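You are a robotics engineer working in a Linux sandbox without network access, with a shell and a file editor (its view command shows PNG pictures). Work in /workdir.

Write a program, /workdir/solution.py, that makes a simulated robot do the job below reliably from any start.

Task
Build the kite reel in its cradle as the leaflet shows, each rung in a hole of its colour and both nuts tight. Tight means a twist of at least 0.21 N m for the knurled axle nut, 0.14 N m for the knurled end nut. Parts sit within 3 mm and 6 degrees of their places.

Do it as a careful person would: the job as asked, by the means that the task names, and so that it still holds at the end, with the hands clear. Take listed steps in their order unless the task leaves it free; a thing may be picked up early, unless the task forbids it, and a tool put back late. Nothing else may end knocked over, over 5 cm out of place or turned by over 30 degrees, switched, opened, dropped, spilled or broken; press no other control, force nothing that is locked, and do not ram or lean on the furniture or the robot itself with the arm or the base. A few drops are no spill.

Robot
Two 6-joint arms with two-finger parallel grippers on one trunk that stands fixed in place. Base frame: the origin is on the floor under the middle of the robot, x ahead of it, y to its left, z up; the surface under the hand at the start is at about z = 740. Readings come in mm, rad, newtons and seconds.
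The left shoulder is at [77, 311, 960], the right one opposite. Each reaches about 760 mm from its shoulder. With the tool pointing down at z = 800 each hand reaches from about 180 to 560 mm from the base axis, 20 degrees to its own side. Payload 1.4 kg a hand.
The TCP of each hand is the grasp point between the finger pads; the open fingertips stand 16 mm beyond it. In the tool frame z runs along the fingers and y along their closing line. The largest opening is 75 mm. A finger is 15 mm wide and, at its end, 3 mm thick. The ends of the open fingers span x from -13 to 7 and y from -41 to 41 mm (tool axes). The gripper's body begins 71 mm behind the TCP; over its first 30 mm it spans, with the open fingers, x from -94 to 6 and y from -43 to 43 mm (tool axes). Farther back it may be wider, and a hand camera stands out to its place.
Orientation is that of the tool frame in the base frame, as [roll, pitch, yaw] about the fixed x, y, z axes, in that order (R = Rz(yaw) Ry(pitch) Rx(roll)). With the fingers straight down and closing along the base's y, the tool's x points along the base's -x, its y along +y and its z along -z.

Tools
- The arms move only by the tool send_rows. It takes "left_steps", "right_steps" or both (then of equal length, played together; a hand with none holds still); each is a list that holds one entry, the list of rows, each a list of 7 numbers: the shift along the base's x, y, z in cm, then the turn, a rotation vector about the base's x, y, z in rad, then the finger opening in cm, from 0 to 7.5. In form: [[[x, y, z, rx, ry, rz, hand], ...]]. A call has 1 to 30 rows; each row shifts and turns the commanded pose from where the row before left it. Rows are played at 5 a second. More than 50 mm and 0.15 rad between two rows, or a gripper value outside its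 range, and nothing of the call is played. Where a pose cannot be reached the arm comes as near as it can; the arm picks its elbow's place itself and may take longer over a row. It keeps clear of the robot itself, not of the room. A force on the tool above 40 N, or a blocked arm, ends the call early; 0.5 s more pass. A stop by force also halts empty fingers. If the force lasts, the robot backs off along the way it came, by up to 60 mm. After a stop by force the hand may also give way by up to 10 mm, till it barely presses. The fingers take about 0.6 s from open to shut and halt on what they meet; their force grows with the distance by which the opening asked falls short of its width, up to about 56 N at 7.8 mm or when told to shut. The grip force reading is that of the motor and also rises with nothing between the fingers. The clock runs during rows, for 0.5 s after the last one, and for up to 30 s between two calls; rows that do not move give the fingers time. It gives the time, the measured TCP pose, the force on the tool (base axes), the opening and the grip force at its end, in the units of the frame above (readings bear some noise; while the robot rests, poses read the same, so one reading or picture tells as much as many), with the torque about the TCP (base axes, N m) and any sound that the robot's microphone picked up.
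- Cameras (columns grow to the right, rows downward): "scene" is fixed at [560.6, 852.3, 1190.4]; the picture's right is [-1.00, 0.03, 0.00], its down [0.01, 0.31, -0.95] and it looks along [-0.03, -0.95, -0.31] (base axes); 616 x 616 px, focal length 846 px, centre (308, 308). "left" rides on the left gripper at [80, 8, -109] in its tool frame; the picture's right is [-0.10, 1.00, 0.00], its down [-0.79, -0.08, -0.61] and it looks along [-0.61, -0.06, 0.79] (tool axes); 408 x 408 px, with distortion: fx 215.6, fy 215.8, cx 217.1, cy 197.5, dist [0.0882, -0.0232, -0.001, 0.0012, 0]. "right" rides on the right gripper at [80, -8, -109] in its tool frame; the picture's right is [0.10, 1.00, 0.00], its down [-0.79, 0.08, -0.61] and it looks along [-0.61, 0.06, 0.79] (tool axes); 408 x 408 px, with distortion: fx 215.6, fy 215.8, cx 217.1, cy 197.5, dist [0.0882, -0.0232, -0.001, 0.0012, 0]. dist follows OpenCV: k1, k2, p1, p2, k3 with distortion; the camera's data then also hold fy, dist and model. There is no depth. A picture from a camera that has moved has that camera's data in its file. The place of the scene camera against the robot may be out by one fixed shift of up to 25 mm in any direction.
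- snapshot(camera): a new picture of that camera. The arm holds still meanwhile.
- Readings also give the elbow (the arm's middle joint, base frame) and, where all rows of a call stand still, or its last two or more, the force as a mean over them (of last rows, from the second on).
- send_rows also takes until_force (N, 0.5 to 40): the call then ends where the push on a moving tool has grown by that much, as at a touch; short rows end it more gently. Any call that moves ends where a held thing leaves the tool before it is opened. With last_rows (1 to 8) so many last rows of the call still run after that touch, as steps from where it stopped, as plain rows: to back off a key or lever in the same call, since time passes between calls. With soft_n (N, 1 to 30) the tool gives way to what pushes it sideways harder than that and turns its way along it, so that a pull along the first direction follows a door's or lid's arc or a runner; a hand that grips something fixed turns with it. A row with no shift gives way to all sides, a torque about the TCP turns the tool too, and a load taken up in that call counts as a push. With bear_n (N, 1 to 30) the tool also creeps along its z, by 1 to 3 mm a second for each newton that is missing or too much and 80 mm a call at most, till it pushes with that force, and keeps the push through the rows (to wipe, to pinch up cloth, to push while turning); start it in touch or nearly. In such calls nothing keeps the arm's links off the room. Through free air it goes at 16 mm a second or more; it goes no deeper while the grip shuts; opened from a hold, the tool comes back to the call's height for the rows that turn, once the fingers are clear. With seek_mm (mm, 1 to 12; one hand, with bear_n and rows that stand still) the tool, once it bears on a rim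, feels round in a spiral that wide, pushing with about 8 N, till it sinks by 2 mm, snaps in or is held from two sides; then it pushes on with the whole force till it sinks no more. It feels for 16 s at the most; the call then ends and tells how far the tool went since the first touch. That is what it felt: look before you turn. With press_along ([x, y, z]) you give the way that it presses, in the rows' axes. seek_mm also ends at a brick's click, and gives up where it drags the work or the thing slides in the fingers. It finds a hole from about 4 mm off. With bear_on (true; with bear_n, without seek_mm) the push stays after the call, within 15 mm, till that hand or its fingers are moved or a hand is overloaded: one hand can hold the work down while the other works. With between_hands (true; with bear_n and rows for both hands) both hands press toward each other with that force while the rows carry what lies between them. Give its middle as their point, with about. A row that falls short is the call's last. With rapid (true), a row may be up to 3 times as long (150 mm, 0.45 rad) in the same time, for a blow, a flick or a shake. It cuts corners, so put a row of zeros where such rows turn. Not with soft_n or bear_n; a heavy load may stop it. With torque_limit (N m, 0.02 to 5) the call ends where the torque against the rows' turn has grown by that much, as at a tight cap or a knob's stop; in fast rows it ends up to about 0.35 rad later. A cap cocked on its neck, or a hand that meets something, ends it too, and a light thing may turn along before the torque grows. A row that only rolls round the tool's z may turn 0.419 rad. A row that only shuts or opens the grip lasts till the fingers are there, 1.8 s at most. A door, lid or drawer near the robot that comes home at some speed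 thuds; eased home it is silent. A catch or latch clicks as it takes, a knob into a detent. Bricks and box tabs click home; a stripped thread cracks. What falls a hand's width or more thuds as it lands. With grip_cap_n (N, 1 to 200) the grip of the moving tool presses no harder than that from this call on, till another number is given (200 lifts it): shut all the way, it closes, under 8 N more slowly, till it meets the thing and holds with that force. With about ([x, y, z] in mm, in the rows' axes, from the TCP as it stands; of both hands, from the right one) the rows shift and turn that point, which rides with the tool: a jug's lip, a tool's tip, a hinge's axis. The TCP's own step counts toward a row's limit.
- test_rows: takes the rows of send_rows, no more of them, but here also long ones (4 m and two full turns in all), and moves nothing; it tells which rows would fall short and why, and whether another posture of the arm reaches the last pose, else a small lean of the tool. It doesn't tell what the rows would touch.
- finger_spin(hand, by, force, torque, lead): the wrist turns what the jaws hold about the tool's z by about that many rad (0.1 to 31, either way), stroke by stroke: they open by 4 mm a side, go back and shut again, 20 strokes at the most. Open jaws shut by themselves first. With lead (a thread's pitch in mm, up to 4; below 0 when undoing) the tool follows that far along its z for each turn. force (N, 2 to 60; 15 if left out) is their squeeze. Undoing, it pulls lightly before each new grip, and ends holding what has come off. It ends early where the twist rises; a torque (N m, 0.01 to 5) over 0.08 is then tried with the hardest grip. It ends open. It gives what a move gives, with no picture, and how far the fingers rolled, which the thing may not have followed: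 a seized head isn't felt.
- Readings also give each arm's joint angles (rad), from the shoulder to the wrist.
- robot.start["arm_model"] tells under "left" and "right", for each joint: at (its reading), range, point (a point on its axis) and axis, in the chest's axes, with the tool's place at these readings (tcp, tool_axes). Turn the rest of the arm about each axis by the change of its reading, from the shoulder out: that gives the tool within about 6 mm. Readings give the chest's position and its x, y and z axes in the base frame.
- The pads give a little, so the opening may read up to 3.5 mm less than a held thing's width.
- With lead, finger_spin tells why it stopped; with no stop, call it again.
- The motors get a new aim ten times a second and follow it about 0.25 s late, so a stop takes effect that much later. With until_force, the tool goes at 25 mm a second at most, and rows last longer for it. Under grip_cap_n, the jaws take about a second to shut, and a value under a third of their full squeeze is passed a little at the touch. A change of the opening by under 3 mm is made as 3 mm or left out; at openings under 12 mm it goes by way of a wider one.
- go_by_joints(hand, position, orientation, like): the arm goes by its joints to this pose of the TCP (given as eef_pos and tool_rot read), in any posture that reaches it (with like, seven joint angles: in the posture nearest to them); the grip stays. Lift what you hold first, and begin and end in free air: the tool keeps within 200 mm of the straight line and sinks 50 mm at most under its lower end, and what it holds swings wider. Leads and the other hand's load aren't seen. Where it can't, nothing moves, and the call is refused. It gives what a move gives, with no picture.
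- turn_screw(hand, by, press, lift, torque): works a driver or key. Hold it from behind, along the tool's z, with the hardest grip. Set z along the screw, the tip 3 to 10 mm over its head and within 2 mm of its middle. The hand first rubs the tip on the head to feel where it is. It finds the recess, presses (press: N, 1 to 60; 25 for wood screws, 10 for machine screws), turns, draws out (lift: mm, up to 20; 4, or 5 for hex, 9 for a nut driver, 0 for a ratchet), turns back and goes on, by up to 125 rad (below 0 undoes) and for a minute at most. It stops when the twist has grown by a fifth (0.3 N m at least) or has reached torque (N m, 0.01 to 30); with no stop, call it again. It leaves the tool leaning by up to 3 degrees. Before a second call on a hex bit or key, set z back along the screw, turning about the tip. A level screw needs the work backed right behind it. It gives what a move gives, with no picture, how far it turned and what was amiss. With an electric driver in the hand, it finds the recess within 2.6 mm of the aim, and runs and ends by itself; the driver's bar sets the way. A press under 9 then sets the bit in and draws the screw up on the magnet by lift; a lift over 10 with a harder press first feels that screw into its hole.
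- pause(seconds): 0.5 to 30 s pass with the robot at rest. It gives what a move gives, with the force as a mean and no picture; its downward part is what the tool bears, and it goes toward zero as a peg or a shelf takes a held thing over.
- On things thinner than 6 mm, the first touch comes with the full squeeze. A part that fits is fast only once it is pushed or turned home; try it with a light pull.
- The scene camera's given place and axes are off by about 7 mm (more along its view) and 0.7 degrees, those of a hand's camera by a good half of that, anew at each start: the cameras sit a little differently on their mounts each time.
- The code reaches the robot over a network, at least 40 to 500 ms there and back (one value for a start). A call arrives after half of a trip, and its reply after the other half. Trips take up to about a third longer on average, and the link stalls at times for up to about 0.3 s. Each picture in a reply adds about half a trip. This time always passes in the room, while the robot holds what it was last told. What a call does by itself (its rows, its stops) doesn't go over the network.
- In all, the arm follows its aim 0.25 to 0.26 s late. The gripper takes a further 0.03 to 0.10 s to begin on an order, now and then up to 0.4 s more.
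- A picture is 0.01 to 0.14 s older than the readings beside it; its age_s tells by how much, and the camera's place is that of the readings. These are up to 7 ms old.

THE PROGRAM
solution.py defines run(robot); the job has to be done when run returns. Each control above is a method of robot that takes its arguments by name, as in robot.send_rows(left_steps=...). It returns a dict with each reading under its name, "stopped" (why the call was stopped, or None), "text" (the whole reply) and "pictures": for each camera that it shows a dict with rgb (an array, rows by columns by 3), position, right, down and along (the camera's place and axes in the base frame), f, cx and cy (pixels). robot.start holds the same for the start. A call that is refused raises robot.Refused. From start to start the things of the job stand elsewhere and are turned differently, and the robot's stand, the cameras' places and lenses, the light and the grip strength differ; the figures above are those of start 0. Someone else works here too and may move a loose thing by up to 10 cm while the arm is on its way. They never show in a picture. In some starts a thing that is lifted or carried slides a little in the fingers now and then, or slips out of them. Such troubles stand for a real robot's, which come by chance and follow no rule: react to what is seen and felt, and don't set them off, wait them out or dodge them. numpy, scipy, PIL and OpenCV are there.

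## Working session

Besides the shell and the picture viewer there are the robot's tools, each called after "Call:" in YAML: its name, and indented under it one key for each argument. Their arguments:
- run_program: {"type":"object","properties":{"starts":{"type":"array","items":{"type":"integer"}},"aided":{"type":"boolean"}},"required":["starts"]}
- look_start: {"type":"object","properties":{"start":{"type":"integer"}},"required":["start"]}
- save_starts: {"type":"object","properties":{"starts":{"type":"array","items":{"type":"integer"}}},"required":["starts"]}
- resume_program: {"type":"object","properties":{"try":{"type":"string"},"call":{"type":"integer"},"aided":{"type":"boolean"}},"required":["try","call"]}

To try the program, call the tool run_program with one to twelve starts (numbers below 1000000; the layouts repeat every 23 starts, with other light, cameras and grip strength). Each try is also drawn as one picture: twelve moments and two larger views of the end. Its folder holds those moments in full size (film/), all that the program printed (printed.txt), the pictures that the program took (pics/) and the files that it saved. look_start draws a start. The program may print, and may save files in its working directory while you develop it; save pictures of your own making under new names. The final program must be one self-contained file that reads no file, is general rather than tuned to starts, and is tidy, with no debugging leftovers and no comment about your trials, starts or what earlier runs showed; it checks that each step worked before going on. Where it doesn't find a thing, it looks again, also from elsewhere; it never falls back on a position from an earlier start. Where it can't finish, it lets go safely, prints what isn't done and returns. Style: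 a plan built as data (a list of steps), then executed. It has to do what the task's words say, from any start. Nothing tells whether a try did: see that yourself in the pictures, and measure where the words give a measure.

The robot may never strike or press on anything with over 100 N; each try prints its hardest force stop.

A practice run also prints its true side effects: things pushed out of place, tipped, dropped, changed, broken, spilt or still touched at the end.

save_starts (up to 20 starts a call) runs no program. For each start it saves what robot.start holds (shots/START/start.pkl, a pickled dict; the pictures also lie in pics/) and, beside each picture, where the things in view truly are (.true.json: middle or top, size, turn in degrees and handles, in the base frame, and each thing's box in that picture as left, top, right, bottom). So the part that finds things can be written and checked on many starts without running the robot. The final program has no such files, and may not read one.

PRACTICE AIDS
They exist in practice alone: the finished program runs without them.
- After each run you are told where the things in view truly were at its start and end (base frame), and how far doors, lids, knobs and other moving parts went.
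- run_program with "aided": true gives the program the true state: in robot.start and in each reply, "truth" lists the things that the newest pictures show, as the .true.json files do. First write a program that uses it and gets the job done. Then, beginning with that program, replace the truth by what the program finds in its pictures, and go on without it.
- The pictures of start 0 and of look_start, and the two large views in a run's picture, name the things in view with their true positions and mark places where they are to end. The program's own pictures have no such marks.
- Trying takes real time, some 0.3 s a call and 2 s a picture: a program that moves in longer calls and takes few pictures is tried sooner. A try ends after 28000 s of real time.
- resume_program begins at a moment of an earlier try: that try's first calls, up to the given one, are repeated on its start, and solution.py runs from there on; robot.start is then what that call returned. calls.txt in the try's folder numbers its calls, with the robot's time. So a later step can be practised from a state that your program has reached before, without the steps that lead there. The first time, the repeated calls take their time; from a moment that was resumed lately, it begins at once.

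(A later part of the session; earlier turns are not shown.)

```bash
cd /workdir; cat src/60_survey* src/70_grips*
```

```text
# ----------------------------------------------------------------------------
# Getting to know the arms and the bench
# ----------------------------------------------------------------------------
PARKED = (-0.45, 230, 70, 0.3)
FACING_WALL = (0.0, 400, 150, 1.2)
# Postures to look over the bench from: inward swing, reach, height over the shoulder, tilt.
NEAR_LOOKS = [(0.0, 300, 80, 0.15), (0.25, 370, 80, 0.3), (0.5, 310, 80, 0.3)]
FAR_LOOKS = [(0.55, 480, 60, 0.45), (0.25, 490, 50, 0.42), (0.0, 470, 50, 0.36)]


class Workshop:
    """The two arms and all that is known about the bench."""

    def __init__(self, robot):
        self.arms = [Arm(robot, hand) for hand in ("right", "left")]
        self.disc, self.bench = None, None
        self.views, self.parts, self.unseen = [], [], []

    def other(self, arm):
        return self.arms[arm is self.arms[0]]

    def standing(self, without=None):
        return [part for part in self.parts if part is not without and all(part is not arm.load for arm in self.arms)]

    def loose(self, kind):
        return [part for part in self.parts if part.kind is kind and not part.fitted]

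    def cloud(self, arm, without=None):
        """Points on all that the arm must not touch, with a wide berth for the other arm's upper part."""
        other = self.other(arm).points()
        points = [other, other[other[:, 0] < 380] + [0, 45 * SIDE[arm.hand], 0]] + [part.points() for part in self.standing(without)]
        points += [] if self.disc is None else [carry(self.disc, REEL_POINTS)]
        return np.vstack(points + ([self.bench.points(self.parts)] if self.bench else []))

    def screens(self, without=None):
        """The bodies that may hide a thing from a camera."""
        return [solid for part in self.standing(without) for solid in part.solids()] + [DISC.solid.at(self.disc @ shift(0, 0, -7))]

    def strike(self, arm, posture):
        swing, *rest = posture
        q = arm.posture(-SIDE[arm.hand] * swing, *rest)
        if np.abs(q - arm.q).max() > 0.06:
            arm.travel(q, self.cloud(arm))

    def park(self, arm):
        self.strike(arm, PARKED)

    def ring_pixels(self, view):
        """Where the rings lie in a view, numbered as in the other views; None if they don't show."""
        seen = sight_disc(view)
        if seen is None:
            return None
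        if self.disc is None:
            self.disc = shift(*place(seen)[:2], DISC_TOP) @ turn(Z, yaw_of(seen))
        quarters = np.round(rotation_between(seen, self.disc)[2] / (np.pi / 2))
        return view.project(carry(seen @ turn(Z, quarters * np.pi / 2), HOLES))

    def calibrate_arm(self, arm):
        """Finds the arm's errors from its own fingertips and from the rings, coming nearer as they get known."""
        tips, rings = [], []

        def look():
            self.views.append(arm.look())
            pixels = self.ring_pixels(self.views[-1])
            rings.extend([] if pixels is None else [(self.views[-1], pixels)])

        def refit():
            while True:
                self.disc, off = calibrate(arm.model, self.disc, rings, tips, loose=arm is self.arms[0])
                if len(rings) <= 5 or off.max() < 0.4:
                    return
                del rings[off.argmax()]

        for swing in (0.0, 0.4, -0.3):
            self.strike(arm, (swing, *FACING_WALL[1:]))
            for opening in (75, 36):
                arm.set_fingers(opening)
                view = arm.look()
                seen = sight_fingers(view)
                tips += [] if seen is None else [(view, *seen)]
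            if len(tips) >= 2:
                break
        arm.set_fingers(0)
        for posture in NEAR_LOOKS + [(swing, 400, 110, 0.55) for swing in (0.3, 0.6, 0.9, 0.0)]:
            if posture in NEAR_LOOKS or not rings:
                self.strike(arm, posture)
                look()
        if not rings or not tips:
            raise Trouble(f"the {arm.hand} camera does not find the reel or its own fingers")
        for distance, margin in [((270, 340), 30)] * 2 + [((210, 280), 20)] * 3 + [((170, 230), 10)] * 8:
            if len(rings) >= 9 and margin == 10:
                break
            refit()
            bearing = arm.bearing(place(self.disc))
            q = arm.viewpoints(carry(self.disc, 1.2 * HOLES), distance, rad([25, 70]), bearing + rad([-45, 45]), roll=0.5)
            wide = self.cloud(arm) + [0, 0, margin]
            wide = np.vstack([wide + offset for offset in circle(margin, count=4)])
            q = q[:400][(arm.clearance(q[:400], wide) > 25) & (place(arm.model.tool(q[:400]))[:, 2] > BENCH + 125 + margin)]
            if len(q):
                novelty = norm((q[:, None] - [view.q for view, _ in rings]) * [2, 1, 1, 1, 1, 0.7], axis=-1).min(-1)
                arm.travel(q[novelty.argmax()], wide)
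                look()
        if len(rings) < 6:
            raise Trouble(f"the {arm.hand} camera sees the reel too poorly")
        refit()
        wood = carry(self.disc, circle(30))
        arm.model.wood = np.median(np.vstack([lookup(view.colour, view.project(wood)) for view, _ in rings]), axis=0)
        self.look_over(arm, FAR_LOOKS)
        for view in self.views:
            view.locate()

    def look_over(self, arm, postures):
        arm.set_fingers(0)
        for posture in postures:
            self.strike(arm, posture)
            self.views.append(arm.look())
        self.park(arm)

    def peer(self, arm, spot, distance, elevation):
        """A list with a picture of the spot, or an empty one if the arm finds no free place to take it from."""
        cloud, screens = self.cloud(arm), self.screens()
        q = arm.viewpoints(spot + circle(50, count=4), distance, rad(elevation), arm.bearing(spot) + rad([-50, 50]))[:80]
        q = q[(arm.clearance(q, cloud) > 25) & (place(arm.model.tool(q))[:, 2] > BENCH + 130)] if len(q) else q
        if not len(q):
            return []
        eyes = place(arm.model.tool(q) @ arm.model.mount)
        arm.travel(q[sum(solid.hides(eyes, spot, 3.0) for solid in screens).argmin()], cloud)
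        return [arm.look()]

    def look_closer(self, spots):
        """Takes a picture of each spot from above, with the nearer arm."""
        for arm in self.arms:
            for spot in spots:
                if arm is min(self.arms, key=lambda arm: norm(spot - place(arm.model.base))):
                    self.views += self.peer(arm, spot, (200, 320), (45, 85))
            self.park(arm)

    def inspect(self, spot):
        """Pictures of a spot on the reel from the side, by both arms."""
        views = []
        for arm in self.arms:
            views += self.peer(arm, spot, (170, 250), (20, 40))
            self.park(arm)
        return views

    def missing(self):
        return [kind for kind, count in KIT.items() if count > sum(part.kind is kind for part in self.parts)]

    def find_parts(self, kinds):
        """Finds the loose parts of these kinds anew in the pictures at hand."""
        for kind in kinds:
            def wanted(spot):
                return self.bench.wanted(spot) and all(apart(Part(kind, shift(spot)), part) for part in self.parts)

            known = self.loose(kind)
            self.parts = [part for part in self.parts if part not in known]
            count = KIT[kind] - sum(part.kind is kind for part in self.parts)
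            self.parts += find(kind, count, self.views, wanted, self.screens(), [part.pose for part in known]) if count else []
        for part in (part for kind in RUNGS.values() if kind in kinds for part in self.loose(kind)):
            score, again = examine(part.kind, [part.pose], self.views, self.screens(part))
            part.pose = bedded(again).pose if score > 0.4 else part.pose
        self.bench.note_under(part for part in self.parts if not part.fitted)

    def take_stock(self):
        """Maps the bench and finds all loose parts, looking from more places while some are missing."""
        self.bench = BenchMap(self.views, self.disc)
        self.find_parts(list(KIT))
        for radius in (200, 300, 130):
            if self.missing():
                spots = carry(self.disc, circle(radius, BENCH - DISC_TOP, 10) @ turn(Z, radius)[:3, :3])
                self.look_closer([spot for spot in spots if self.bench.wanted(spot)])
                self.find_parts(self.missing())

    def find_again(self, part):
        """Finds a part anew that has just been moved to about its noted pose."""
        self.views = []
        self.look_closer([place(part.pose)] * 3)
        self.find_parts([part.kind])
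        if part.kind in self.missing():
            raise Lost(f"the {part.kind.name} is not where it was left")
        return min(self.loose(part.kind), key=lambda found: norm(place(found.pose) - place(part.pose)))

    def survey_again(self):
        self.views = []
        for arm in self.arms:
            self.look_over(arm, NEAR_LOOKS + FAR_LOOKS)
        self.take_stock()


# ----------------------------------------------------------------------------
# Choosing grips
# ----------------------------------------------------------------------------
LEAST_ROOM = 1.8
HEADINGS = turn(Z, rad(np.arange(0, 360, 5)))
HOVER = (30, 33)
RETREAT = (55, 8)
STROKE_STEP = rad(7.5)


@dataclass
class Seat:
    """Where a part is to rest, the heights over that at which it may catch, and the marks of the reel to steer by."""
    pose: np.ndarray
    snags: list
    marks: list

    @property
    def rise(self):
        return self.snags[0]


@dataclass
class Choice:
    """A way to take a part: with which arm, the tool's pose in the part's frame, and how wide to open."""
    cost: float
    arm: Arm
    part: Part
    grip: np.ndarray
    opening: float


def grip_pose(kind, tilt, bite, lead):
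    tool = leaning(0, rad(tilt))
    return shift(-lead, 0, kind.height / 2 - bite - carry(tool, FINGER.corners)[:, 2].min()) @ tool


def grips(kind, tilts, bites, leads):
    """Grips in the kind's own frame, each with a cost for being less liked, the cheapest first."""
    ranked = [(i + 3 * j + k, grip_pose(kind, tilt, bite, lead))
              for (i, tilt), (j, bite), (k, lead) in product(enumerate(tilts), enumerate(bites), enumerate(leads))]
    return sorted(ranked, key=lambda entry: entry[0])


def release_height(kind, grip):
    """How far above its seat a part is let go, so that the fingers stay clear of what it will rest on."""
    return max(0.0, 0.5 - kind.height / 2 - carry(grip, FINGER.corners)[:, 2].min())


def way_in(tools):
    """The poses that a hand passes to take a part and lift it."""
    return np.stack([drawn(tools, *way) for way in ((0, 0), (0, 6), (12, 16), HOVER, (0, 30))], -3)


def way_down(tools, rise):
    """The poses that a hand passes to lower a part and leave it."""
    heights = np.linspace(0, rise + 10, int(rise / 35) + 3)
    return np.stack([drawn(tools, 0, up) for up in heights] + [drawn(tools, *RETREAT)], -3)


def strain(arm, ways, cloud, opening):
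    """For each way through tool poses, how tight, awkward and stretched it is; infinite where the arm can't follow it."""
    q, possible = arm.model.solve(ways)
    able, cost = possible.all(-1), np.full(len(ways), np.inf)
    solids = hand_solids(arm.hand, opening)
    if able.any():
        able[able] = arm.clearance(q[able, 0], cloud, solids) > LEAST_ROOM
    if able.any():
        q = q[able]
        room = arm.clearance(q.reshape(-1, 6), cloud, solids).reshape(q.shape[:2])
        tight = np.where(room > LEAST_ROOM, np.maximum(12 - room, 0) ** 2 / 12, np.inf).mean(1)
        cost[able] = tight + 2 * (q[..., 4] ** 2).max(1) + 0.45 / q[..., 2].min(1) ** 2
    return cost


def seating_costs(arm, kind, grip, seat, cloud):
    """The tool's pose on letting go and its strain, for each heading."""
    tools = drawn(seat.pose @ HEADINGS @ grip, 0, release_height(kind, grip))
    return tools, strain(arm, way_down(tools, seat.rise), cloud, kind.width + 12)


def blindness(arm, tools, part, screens):
    """A cost for each tool pose from which other parts hide this one from the hand's camera."""
    eyes = place(np.stack([tools, drawn(tools, *HOVER)]) @ arm.model.mount).reshape(-1, 3)
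    near = [solid for solid in screens if solid.distance(place(part.pose)) < 170]
    hidden = np.any([solid.hides(eyes, place(part.pose), 2.0) for solid in near] + [np.zeros(len(eyes), bool)], 0)
    return 4 * hidden.reshape(2, -1).sum(0)


def choose(shop, parts, seat=None):
    """The easiest way to take one of the parts to the seat, or without a seat just to lift it; None if there is none."""
    kind, best, lowest_cost = parts[0].kind, None, np.inf
    ranked = grips(kind, kind.tilts, kind.bites, kind.leads)
    if seat is None:
        ranked += grips(kind, (35, 20, 5), kind.bites[:2], (4,)) + grips(kind, (72, 77, 82), (10,), (12,))
    clouds = {(arm, part): shop.cloud(arm, part) for arm in shop.arms for part in parts}
    screens = {part: shop.screens(part) for part in parts}
    for (rank, grip), arm in product(ranked, shop.arms):
        onward = None if seat else 0.0
        for part, (narrow, spare) in product(parts, enumerate((18, 10))):
            for flip in (0, np.pi) if kind.reversible and tilt_of(part.pose) > 1 else (0,):
                if rank + 2 * narrow + (2 if onward is None else np.min(onward)) > lowest_cost:
                    continue
                options = turn(X, flip) @ HEADINGS @ grip
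                cost = rank + 2 * narrow + strain(arm, way_in(part.pose @ options), clouds[arm, part], kind.width + spare)
                if cost.min() >= lowest_cost:
                    continue
                if onward is None:
                    onward = seating_costs(arm, kind, grip, seat, clouds[arm, part])[1]
                    onward = np.tile(onward.reshape(kind.turns, -1).min(0), kind.turns)
                cost += onward + blindness(arm, part.pose @ options, part, screens[part])
                if cost.min() < lowest_cost:
                    lowest_cost = cost.min()
                    best = Choice(lowest_cost, arm, part, options[cost.argmin()], kind.width + spare)
    return best


def handy(shop, kind, seat, pose):
    """Whether a part of that kind could be taken to the seat if it lay at that pose."""
    part, later = Part(kind, pose), copy(shop)
    later.parts = [other for other in shop.parts if other.fitted or other.kind is not kind] + [part]
    return choose(later, [part], seat) is not None


def choose_strokes(shop, nut, travel):
    """The arm and its poses in the nut's frame for turning it clockwise, from the start of a stroke to its end."""
    best, headings = (np.inf, None, None), turn(Z, STROKE_STEP * np.arange(48))
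    for arm, (rank, tilt) in product(shop.arms, enumerate((68, 62, 56))):
        options = headings @ grip_pose(nut.kind, tilt, nut.kind.bites[0] + 1, 4.5)
        tools = nut.pose @ options
        ways = np.stack([tools, drawn(tools, 0, -travel), drawn(tools, *HOVER)], -3)
        cost = strain(arm, ways, shop.cloud(arm, nut), nut.kind.width + 12)
        for count in range(6, 15, 2):
            strokes = (np.arange(len(tools))[:, None] - np.arange(count + 1)) % len(tools)
            total = cost[strokes].max(1) + 0.7 * rank + 90 / count
            if total.min() < best[0]:
                best = (total.min(), arm, options[strokes[total.argmin()]])
    return best[1:]


@dataclass
class Drag:
    """A way to pull a flat part along under the shut fingertips: the tool's poses and how far the part goes."""
    arm: Arm
    part: Part
    tools: np.ndarray
    pull: np.ndarray


def touching(arm, spot):
    """Tool poses, rolled as need be to keep the camera up, with the shut fingertips on the spot."""
    sway, tilt, roll = rad(np.array(list(product(range(-60, 61, 10), range(40, 71, 5), range(-105, 106, 15)))).T)
    tools = leaning(arm.bearing(spot) + sway, tilt, roll)
    tips = carry(tools, np.vstack([finger.corners[:6] for finger in hand_solids(arm.hand, 0)[:2]]))
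    return shift(spot - tips[np.arange(len(tips)), tips[..., 2].argmin(1)]) @ tools


def pulling(arm, spot, pull, cloud):
    """The easiest tool poses that take the fingertips from the spot along the pull, or None. The hand may rear up on the way."""
    tools = touching(arm, spot)
    cost = strain(arm, np.stack([tools, drawn(tools, 0, 8), drawn(tools, *HOVER)], -3), cloud, 0)
    tools = tools[np.argsort(cost)[:min(40, np.isfinite(cost).sum())]]
    share, facing = np.linspace(0, 1, 8), turn(Z, arm.bearing(spot))
    swings = facing @ turn(Y, np.outer(rad([0, 10, 20]), share)) @ inverse(facing)
    moves = shift(spot + np.outer(share, pull * [1, 1, 0])) @ swings @ shift(-spot)
    ways = (moves[:, None] @ tools[:, None]).reshape(-1, len(share), 4, 4)
    cost = strain(arm, np.concatenate([drawn(ways[:, -1:], 0, pull[2]), ways, drawn(ways[:, -1:], 0, 25)], 1), cloud, 0)
    return shift(0, 0, share * pull[2]) @ ways[cost.argmin()] if np.isfinite(cost).any() else None


def choose_drag(shop, part):
    """A way to pull a flat part to a bare spot from which it can be lifted, or None.

    The fingertips press behind its middle, so that it tips late at an edge and its bore catches them if they slide."""
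    kind, middle = part.kind, place(part.pose)
    spots = GRID[::3, ::3].reshape(-1, 3) + [0, 0, kind.height / 2 - 8]
    pulls = (spots - middle)[shop.bench.room(shop.standing(part))[::3, ::3].ravel() > kind.radius + 3]
    pulls = pulls[(norm(pulls, axis=1) > 30) & (norm(pulls, axis=1) < 150)]
    in_the_way = np.vstack([other.points() for other in shop.standing(part)] + [GRID[shop.bench.cradle]])
    in_the_way = in_the_way[in_the_way[:, 2] < middle[2] + kind.height] - middle
    for arm in sorted(shop.arms, key=lambda arm: norm(middle - place(arm.model.base))):
        cloud, out = shop.cloud(arm, part), norm((middle + pulls - place(arm.model.base))[:, :2], axis=1)
        remote = np.where(out < 710, norm(pulls, axis=1) + 3 * np.maximum(out - 650, 0), np.inf)
        while np.isfinite(remote).any():
            pull = pulls[remote.argmin()]
            remote[norm(pulls - pull, axis=1) < 20] = np.inf
            if norm((in_the_way - np.linspace(0.2, 1, 9)[:, None, None] * pull)[..., :2], axis=-1).min() < kind.radius:
                continue
            spots = middle + [0, 0, kind.drums[0].high] - kind.radius * np.outer([0.55, 0.3, 0.05], unit(pull * [1, 1, 0]))
            tools = next((tools for spot in spots if (tools := pulling(arm, spot, pull, cloud)) is not None), None)
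            if tools is not None and handy(shop, kind, None, shift(middle + pull)):
                return Drag(arm, part, tools, pull)
    return None
```

```bash
cd /workdir; cat src/75_handling*
```

```text
# ----------------------------------------------------------------------------
# Taking parts and putting them in
# ----------------------------------------------------------------------------
CLEAR_OF_ENTRY = 7.0
HOME = 1.1
# Ways in which a part may have slipped in the fingers: along the tool's x and z, and round the closing line.
SLIPS = [(0, 0, 0), (5, 3, 0), (-5, -3, 0), (9, 6, 0), (-3, 5, 0), *((x, z, swing) for x, z in ((0, 0), (4, 2.5)) for swing in (14, -14, 28, -28))]


def go_to(shop, arm, tool, without=None):
    q, possible = arm.model.solve(tool, spare=0.0)
    if not possible:
        raise Trouble(f"the {arm.hand} arm cannot reach that far")
    arm.travel(q, shop.cloud(arm, without))


def recheck(shop, part, views, spread, anchored=True):
    """Corrects a part's pose by new views; false if it doesn't show there."""
    subject = Subject(part.kind.drums, part.pose, spread, shop.screens(part), (9,))
    fit_poses(views, [subject], anchored)
    there = agreement(subject) > 0.25
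    part.pose = subject.pose if there else part.pose
    return there


def follow(shop, part, tool, views):
    """The tool's pose, shifted as far as the views correct the part's; None if they don't show it."""
    before, level, upright = place(part.pose), bed_of(part), tilt_of(part.pose) < 0.1
    spread = leeway(2.5, 1.0, 0.5, 1.0 * (part.kind is CHEEK) + 1e-3) if upright else leeway(2.5, 2.5, 5)
    if not recheck(shop, part, views, spread):
        return None
    moved = place(part.pose) - before
    return shift(*moved[:2], bed_of(part) - level if upright else moved[2]) @ tool


def hover_over(shop, arm, part, tool):
    """Brings the hand near a part and looks; returns the view and the tool's corrected pose.

    A part that doesn't show is lost, unless other views have found it there again since."""
    shop.park(shop.other(arm))
    go_to(shop, arm, drawn(tool, *HOVER), part)
    view = arm.look()
    seen = follow(shop, part, tool, [view])
    if seen is None and not any(norm(spot - place(part.pose)) < 4 for spot in shop.unseen):
        shop.unseen.append(place(part.pose))
        raise Lost(f"the {part.kind.name} is no longer where it was")
    return view, tool if seen is None else seen


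def take(shop, choice):
    """Grips a part, looking at it on the way, and lifts it. A thin one is pinched with the fingertips on its bed."""
    arm, part, kind = choice.arm, choice.part, choice.part.kind
    sink = 2.5 * (kind.thin and not release_height(kind, choice.grip))
    arm.set_fingers(choice.opening)
    first, tool = hover_over(shop, arm, part, part.pose @ choice.grip)
    tool = drawn(tool, 0, -sink)
    arm.sync()
    arm.slide(drawn(tool, 0, 8))
    for _ in range(2):
        arm.settle(tool, step=6, within=1.2)
        tool = follow(shop, part, tool, [arm.look(), first])
        if tool is None or norm(place(arm.tool) - place(tool)) < 2.0:
            break
    arm.set_fingers(0, grip_cap_n=kind.squeeze)
    if not -4.0 < arm.gap - kind.width < 3.0:
        arm.set_fingers(choice.opening)
        arm.slide(drawn(arm.aimed, *HOVER))
        raise Lost(f"the fingers did not close on the {kind.name}")
    part.pose = part.pose @ turn(X, np.pi * (choice.grip[2, 2] > 0))
    arm.load, arm.grasp = part, inverse(arm.tool) @ part.pose
    arm.grasp[1, 3] = 0.0
    arm.slide(drawn(arm.aimed, 0, 32), step=7)


def drag(shop, way):
    """Presses the shut fingertips on a flat part and pulls it along."""
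    arm, part = way.arm, way.part
    arm.set_fingers(0)
    tools = hover_over(shop, arm, part, way.tools[0])[1] @ inverse(way.tools[0]) @ way.tools
    arm.settle(drawn(tools[0], 0, 6))
    part.pose = shift(way.pull) @ part.pose
    poses = [arm.aimed, *drawn(tools, 0, -7)]
    arm.play(arm.model.solve(np.vstack([line(a, b, 7) for a, b in zip(poses, poses[1:])]))[0], hold=1)
    arm.slide(drawn(arm.aimed, 0, 35), hold=1)


def watch(shop, arm, mark):
    """Brings the other arm's camera to see the load and the mark under it, across this arm's line of sight."""
    watcher, kind = shop.other(arm), arm.load.kind
    skin = kind.skin[kind.skin[:, 2] < 25 - kind.height / 2]
    rim = skin[norm(skin[:, :2], axis=1) > 0.55 * min(kind.drums[0].radius, 16)]
    rim = carry(arm.tool @ arm.grasp, rim[::1 + len(rim) // 25])
    below = mark + circle(6, count=6)
    middle = (mark + place(arm.tool @ arm.grasp)) / 2
    watcher.set_fingers(0)
    q = watcher.viewpoints(middle + np.r_[np.eye(3), -np.eye(3)] * max(35, kind.radius), (160, 340),
                           rad([-22 if kind.thin else 10, 48 if kind is CHEEK else 35]), watcher.bearing(mark) + rad([-70, 70]), roll=0.3, count=9000)
    eyes = place(watcher.model.tool(q) @ watcher.model.mount)
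    screens = [solid.at(arm.tool) for solid in hand_solids(arm.hand, arm.gap)] + shop.screens()[:-1]
    screens = [solid for solid in screens if solid.distance(mark) < 150]
    seen = [1 - np.mean([np.any([solid.hides(eyes, point, 1.0) for solid in screens], 0) for point in points], 0) for points in (rim, below)]
    rays, own = unit((eyes - mark) * [1, 1, 0]), unit((place(arm.tool @ arm.model.mount) - mark) * [1, 1, 0])
    merit = seen[0] * (seen[1] + 0.1) * np.abs(np.cross(rays, own)[:, 2]) / norm(eyes - mark, axis=1)
    merit *= np.minimum(unit(eyes - mark)[:, 2], 0.55) if kind is CHEEK else 1
    cloud = shop.cloud(watcher)
    for batch in np.array_split(q[np.argsort(-merit)], len(q) // 100 + 1) if len(q) else ():
        free = batch[watcher.clearance(batch, cloud) > 27]
        if len(free):
            return watcher.travel(free[0], cloud)
    raise Trouble(f"the {watcher.hand} camera finds no place to watch from")


def seated(arm, seat):
    """The tool's pose, near its present one, that stands the load upright on the seat."""
    kind, held = arm.load.kind, arm.tool @ arm.grasp
    swing = np.cross(held[:3, 2], [0, 0, 1])
    swing = unit(swing) * max(tilt_of(held) - rad(1.2), 0)
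    swing[2] = ((yaw_of(seat) - yaw_of(held) + np.pi / 8) % (np.pi / 4) - np.pi / 8) * (kind is CHEEK)
    tool, foot = nudge(np.r_[0, 0, 0, swing]) @ arm.tool, shift(0, 0, -kind.height / 2)
    return shift(place(seat @ foot) - place(tool @ arm.grasp @ foot)) @ tool


def play_in_hand(arm):
    """A gripped part may slide along the pads and swing about their closing line, but hardly across them."""
    pads = turn(Z, np.arctan2(-arm.grasp[1, 0], arm.grasp[1, 1]))[:3, :3]
    return np.kron(np.eye(2), pads) @ np.diag([2.5, 0.35, 2.0, *rad([1.2, 3, 2 * (arm.load.kind is CHEEK) + 1e-3])])


def locate_load(shop, arm, seat, views):
    """Corrects the grasp by what the views show of the load; returns the seat's pose as they see it."""
    kind, middle, fits = arm.load.kind, place(arm.grasp), []
    screens = views[0].own_hand + (shop.screens() if seat.marks is RINGS else [])
    for x, z, swing in SLIPS:
        grasp = shift(middle * [1, 0, 1] + [x, 0, z]) @ turn(Y, rad(swing)) @ shift(-middle) @ arm.grasp
        held = Subject(kind.drums, arm.tool @ grasp, play_in_hand(arm), screens, (0 if kind.thin else 9, 9))
        marks = Subject(seat.marks, shop.disc, leeway(2.5, 1.0, 0.1, 2) if seat.marks is RINGS else leeway(3, 0.5, 0.1), screens, (9,))
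        fit_poses(views, [held, marks])
        fits.append((agreement(held), held.pose, marks.pose))
        if fits[0][0] > (0.68 if kind.thin else 0.52):
            break
    score, held, reel = max(fits, key=lambda fit: fit[0] + 0.1 * (fit is fits[0]))
    if score < 0.2:
        raise Trouble(f"the {kind.name} does not show in the fingers")
    arm.grasp = inverse(arm.tool) @ held
    return reel @ inverse(shop.disc) @ seat.pose


def line_up(shop, arm, seat, offset):
    """Hovers the load over its entry as both cameras see it; returns the seat's pose as they see it."""
    for _ in range(4):
        pose = shift(offset) @ locate_load(shop, arm, seat, [arm.look(), shop.other(arm).look()])
        entry = drawn(seated(arm, pose), 0, seat.rise)
        if tilt_of(arm.tool @ arm.grasp) > rad(11):
            raise Trouble(f"the {arm.load.kind.name} has swung in the fingers")
        near = norm((place(entry) - place(arm.tool))[:2]) < 3 and norm(rotation_between(entry, arm.tool)) < rad(2.5)
        arm.sync()
        arm.slide(drawn(entry, 0, CLEAR_OF_ENTRY + 3), step=6)
        arm.sync()
        arm.slide(drawn(entry, 0, CLEAR_OF_ENTRY - 3 * near), step=4, hold=1)
        if near:
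            break
    arm.sync()
    return pose


def over(tool, goal):
    return tool[2, 3] - goal[2, 3]


def lower(arm, goal, snags):
    """Lowers the load toward the goal till it catches, gently past the snags; returns how far short it stays."""
    stops = np.r_[np.subtract(snags, 4), np.subtract(snags, 8), -3]
    while (left := over(arm.tool, goal)) > HOME:
        height = over(arm.aimed, goal)
        if left - height > (2.8 if np.abs(stops - height).min() < 3 else 4.5):
            break
        arm.slide(drawn(goal, 0, max(height - 16, -3, *stops[stops < height - 1.5])), step=6)
    return left


def stir(arm, size, press):
    """Presses the load down while circling it once and twisting it to and fro."""
    middle = drawn(arm.aimed, 0, over(arm.tool, arm.aimed) - press)
    axis, phase = shift(place(middle @ arm.grasp)), np.linspace(0, 2 * np.pi, 8)
    ring = shift(size * np.cos(phase), size * np.sin(phase), 0) @ axis @ turn(Z, rad(1.5 * size) * np.sin(phase)) @ inverse(axis)
    arm.play(arm.model.solve(np.vstack([ring @ middle, [middle]]))[0])
    arm.slide(drawn(middle, 0, min(press - 2, over(arm.tool, middle))))


def work_in(arm, goal, snags):
    """Lowers the load and works it free where it catches; returns how far short of the goal it stays."""
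    left, sizes = lower(arm, goal, snags), [1.5, 2.5]
    if left > HOME and arm.load.kind in RUNGS.values():
        arm.slide(drawn(arm.aimed, 0, over(arm.tool, arm.aimed) + 1.5))
        arm.feel_for_hole()
        return over(arm.tool, goal)
    while left > HOME and sizes:
        size = sizes.pop(0)
        stir(arm, size, 4 + 2 * size * (left < snags[0] - 10))
        before, left = left, lower(arm, goal, snags)
        sizes = [1.5, 2.5] if left < before - 8 else sizes
    return left


def is_home(shop, arm, seat, left, release):
    """Whether a load that stays that far short of its goal is in; the cameras judge where a catch feels much the same."""
    if seat.marks is AXLE or release > 0 or left > 8:
        return left <= (HOME if arm.load.kind is CHEEK else 3.5)
    arm.slide(drawn(arm.aimed, 0, max(over(arm.tool, arm.aimed) - 0.5, 0)), hold=1)
    pose = locate_load(shop, arm, seat, [arm.look(), shop.other(arm).look()])
    return over(arm.tool @ arm.grasp, pose) < min(3.2, 0.55 * seat.rise)


def let_go(arm, pose):
    """Opens the fingers on a part that rests at the pose, and draws them away."""
    part, arm.load = arm.load, None
    part.pose = pose
    arm.set_fingers(min(part.kind.width + 12, 75))
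    arm.sync()
    arm.slide(drawn(arm.tool, *RETREAT), hold=1)
    return part


def insert(shop, arm, seat, tool):
    """Carries the load to its seat with the tool turned that way and works it in; returns its pose there."""
    kind = arm.load.kind
    hover = drawn(tool, 0, seat.rise + CLEAR_OF_ENTRY - release_height(kind, inverse(arm.grasp)))
    go_to(shop, arm, drawn(hover, 0, 10 if arm.model.solve(drawn(hover, 0, 10))[1] else 3))
    arm.slide(hover, step=4, hold=1)
    watch(shop, arm, place(seat.pose) + [0, 0, seat.rise - kind.height / 2])
    for offset in np.vstack([np.zeros((2, 3)), circle(1.3, count=3)]):
        pose = line_up(shop, arm, seat, offset)
        release = release_height(kind, inverse(arm.grasp))
        upright, snags = drawn(seated(arm, pose), 0, release), np.subtract(seat.snags, release)
        for aside, spin in zip([np.zeros(3), *circle(1.2, count=5)[[0, 2, 4, 1, 3]]], rad([0, 1.5, -1.5, 3, -3, 0])):
            goal = shift(aside) @ pose @ turn(Z, spin) @ inverse(pose) @ upright
            left = work_in(arm, goal, snags)
            if is_home(shop, arm, seat, left, release):
                return seat.pose @ turn(Z, rotation_between(seat.pose, pose)[2])
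            if left > snags[0] - 16:
                break
            arm.slide(drawn(goal, 0, left + 9), step=5)
        arm.slide(drawn(goal, 0, snags[0] + CLEAR_OF_ENTRY + 2), step=7, hold=1)
    raise Trouble(f"the {kind.name} does not go in")


def withdraw(arm, seat):
    """Draws a load that is on its way into the seat straight up and out."""
    away = place(arm.tool @ arm.grasp) - place(seat.pose)
    if norm(away[:2]) < 12 and away[2] < seat.rise + CLEAR_OF_ENTRY:
        arm.slide(drawn(arm.aimed, 0, seat.rise + CLEAR_OF_ENTRY + 2 - away[2]), step=7, hold=1)


def put(shop, arm, seat):
    """Puts the load in its seat and lets go. Where that fails, the hand comes again with another heading."""
    kind, steps = arm.load.kind, np.arange(len(HEADINGS))
    shunned = np.where(steps % (len(steps) // kind.turns) > 0, np.inf, 0)
    for _ in range(3):
        tools, cost = seating_costs(arm, kind, inverse(arm.grasp), seat, shop.cloud(arm))
        best = (cost + shunned).argmin()
        if np.isinf(cost + shunned).all():
            break
        try:
            pose = insert(shop, arm, seat, tools[best])
        except Lost:
            raise
        except Trouble as trouble:
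            print(f"Backing off, as {trouble}.")
        else:
            return let_go(arm, pose)
        withdraw(arm, seat)
        shop.park(shop.other(arm))
        shunned += np.maximum(20 - 3 * np.abs((steps - best + 36) % 72 - 36), 0)
    raise Trouble(f"the {kind.name} cannot be seated from this grip")


def sits(shop, part, views, sure=0.25):
    """Whether the views show the part upright at the height it should have. Notes how the reel has turned."""
    screens = shop.screens(part)
    seen = Subject(part.kind.drums, part.pose, leeway(1.5, 3, 2), screens)
    rings = Subject(RINGS, shop.disc, leeway(2, 1, 0.1, 2), screens)
    fit_poses(views, [seen, rings] if part.kind in RUNGS.values() else [seen], anchored=False)
    if part.kind in RUNGS.values() and agreement(rings) > 0.4:
        shop.disc = shop.disc @ turn(Z, rotation_between(shop.disc, rings.pose)[2])
    return agreement(seen) > sure and abs(over(seen.pose, part.pose)) < 3.5 and tilt_of(seen.pose) < rad(7)


def centre_on(shop, arm, nut, stroke):
    """Brings the open fingers round a nut on the axle and finds its middle from both ends of the stroke."""
    middle, spread = len(stroke) // 2, leeway(3, 2.5, 0.3)
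    go_to(shop, arm, drawn(nut.pose @ stroke[middle], *HOVER), nut)
    views = [arm.look()]
    if not recheck(shop, nut, views, spread):
        raise Lost(f"the {nut.kind.name} is not on the axle")
    arm.settle(nut.pose @ stroke[middle], step=8, within=1.5)
    for swing in (stroke[middle:], stroke[::-1]):
        arm.play(arm.model.solve(nut.pose @ swing[1:])[0], hold=1)
        views.append(arm.look())
    recheck(shop, nut, views, spread, anchored=False)
    nut.pose = shift(place(nut.pose)) @ turn(Z, yaw_of(nut.pose))
    arm.settle(nut.pose @ stroke[0], step=4, within=1.0, tries=2)


def wring(arm, nut, stroke, thread, firm):
    """Grips a nut anew and turns it, quickly over the whole stroke or firmly and slowly; true if it resists."""
    way = arm.model.solve(nut.pose @ stroke)[0]
    back = way[np.abs(way - arm.aim).sum(1).argmin()::-1]
    arm.play([arm.aim, *back, way[0]], [nut.kind.width + 11] * (len(back) + 1) + [0], grip_cap_n=thread.squeeze * (1 if firm else 0.66))
    if abs(arm.gap - nut.kind.width) > 4:
        raise Lost(f"the fingers did not close on the {nut.kind.name}")
    angles = STROKE_STEP * (np.arange(1, 21) / 4 if firm else np.arange(1, len(stroke)))
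    sunk = np.minimum(thread.pitch * angles / (2 * np.pi), max(nut.pose[2, 3] - DISC_TOP - thread.height, 0))
    tools = shift(0, 0, -sunk) @ nut.pose @ turn(Z, -angles) @ stroke[0]
    nut.pose = shift(0, 0, -sunk[-1]) @ nut.pose
    try:
        arm.play(arm.model.solve(tools)[0], torque_limit=thread.twist * (1 if firm else 0.72))
    except Stopped as stop:
        return "torque" in str(stop)
    return False


def tighten(shop, nut, thread):
    """Turns a nut down its thread till it resists three strokes in a row, the last two with the full twist."""
    floor = DISC_TOP + thread.height
    arm, stroke = choose_strokes(shop, nut, max(nut.pose[2, 3] - floor, 0))
    if arm is None:
        raise Trouble(f"no arm can turn the {nut.kind.name}")
    arm.set_fingers(nut.kind.width + 11)
    centre_on(shop, arm, nut, stroke)
    turns = (1.2 * max(nut.pose[2, 3] - floor, 0) + 1.5) / thread.pitch
    resisted, strokes_left = 0, 2 * np.pi * turns / (STROKE_STEP * (len(stroke) - 1))
    try:
        while resisted < 3 and strokes_left > -4:
            firm = resisted > 0 or strokes_left <= 0
            resisted = resisted + 1 if wring(arm, nut, stroke, thread, firm) else 0
            strokes_left -= (resisted == 0) * (0.4 if firm else 1)
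    finally:
        arm.set_fingers(nut.kind.width + 11)
        arm.sync()
        arm.slide(drawn(arm.tool, *HOVER), hold=1)
    nut.pose[2, 3] = floor
    return resisted == 3 and sits(shop, nut, [arm.look()])


def bare_spots(shop, arm, radius):
    """Bare spots of the bench for a part of that radius, the near and roomy ones first, all some way apart."""
    spots, room = GRID[::3, ::3].reshape(-1, 3) * [1, 1, 0] + [0, 0, BENCH], shop.bench.room(shop.standing())[::3, ::3].ravel()
    out = norm((spots - place(arm.model.base))[:, :2], axis=1)
    remote = norm(spots - place(arm.tool), axis=1) + 3 * np.maximum(radius + 35 - room, 0) + 3 * np.maximum(out - 620, 0)
    remote[(room < radius + 8) | (norm((spots - place(shop.disc))[:, :2], axis=1) > 400)] = np.inf
    while np.isfinite(remote.min()):
        spot = spots[remote.argmin()]
        yield spot
        remote[norm(spots - spot, axis=1) < 30] = np.inf


def set_down(shop, arm, suits=None):
    """Puts the load back, or else on a bare spot that suits: a rung on its side, other parts upright."""
    part, kind, cloud = arm.load, arm.load.kind, shop.cloud(arm)
    stance = turn(Y, np.pi / 2 * (kind in RUNGS.values())) @ turn(Z, np.pi - yaw_of(inverse(arm.grasp)))
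    grip = stance @ inverse(arm.grasp)
    drop = max(0, 2.5 - lowest(kind, stance) - carry(grip, np.vstack([s.corners for s in arm.solids()[:2]]))[:, 2].min())
    spots = ((spot + [0, 0, lowest(kind, stance)], drop) for spot in islice(bare_spots(shop, arm, max(kind.radius, lowest(kind, turn(Y, np.pi / 2) @ stance))), 25))
    if suits is None and kind not in RUNGS.values() and tilt_of(part.pose) < 0.1:
        spots = chain([(place(part.pose), 1.0)], spots)
    for spot, drop in spots:
        tools = shift(spot + [0, 0, drop]) @ HEADINGS @ grip
        cost = strain(arm, way_down(tools, 10), cloud, kind.width + 12)
        tool, pose = tools[cost.argmin()], shift(spot) @ HEADINGS[cost.argmin()] @ stance
        if np.isfinite(cost.min()) and (suits is None or suits(pose)):
            go_to(shop, arm, drawn(tool, 0, 20))
            arm.settle(drawn(tool, 0, 10))
            lower(arm, tool, [4])
            return let_go(arm, pose)
    raise Trouble(f"there is no room to set the {kind.name} down")


def bring_near(shop, part, suits):
    """Carries a part to a pose that suits, if there is a way; a flat one that no hand can lift is dragged first."""
    way = choose_drag(shop, part) if part.kind.height < 20 and choose(shop, [part]) is None else None
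    if way:
        drag(shop, way)
        part = shop.find_again(part)
    choice = None if suits(part.pose) else choose(shop, [part])
    if choice:
        take(shop, choice)
        shop.find_again(set_down(shop, choice.arm, suits))
```

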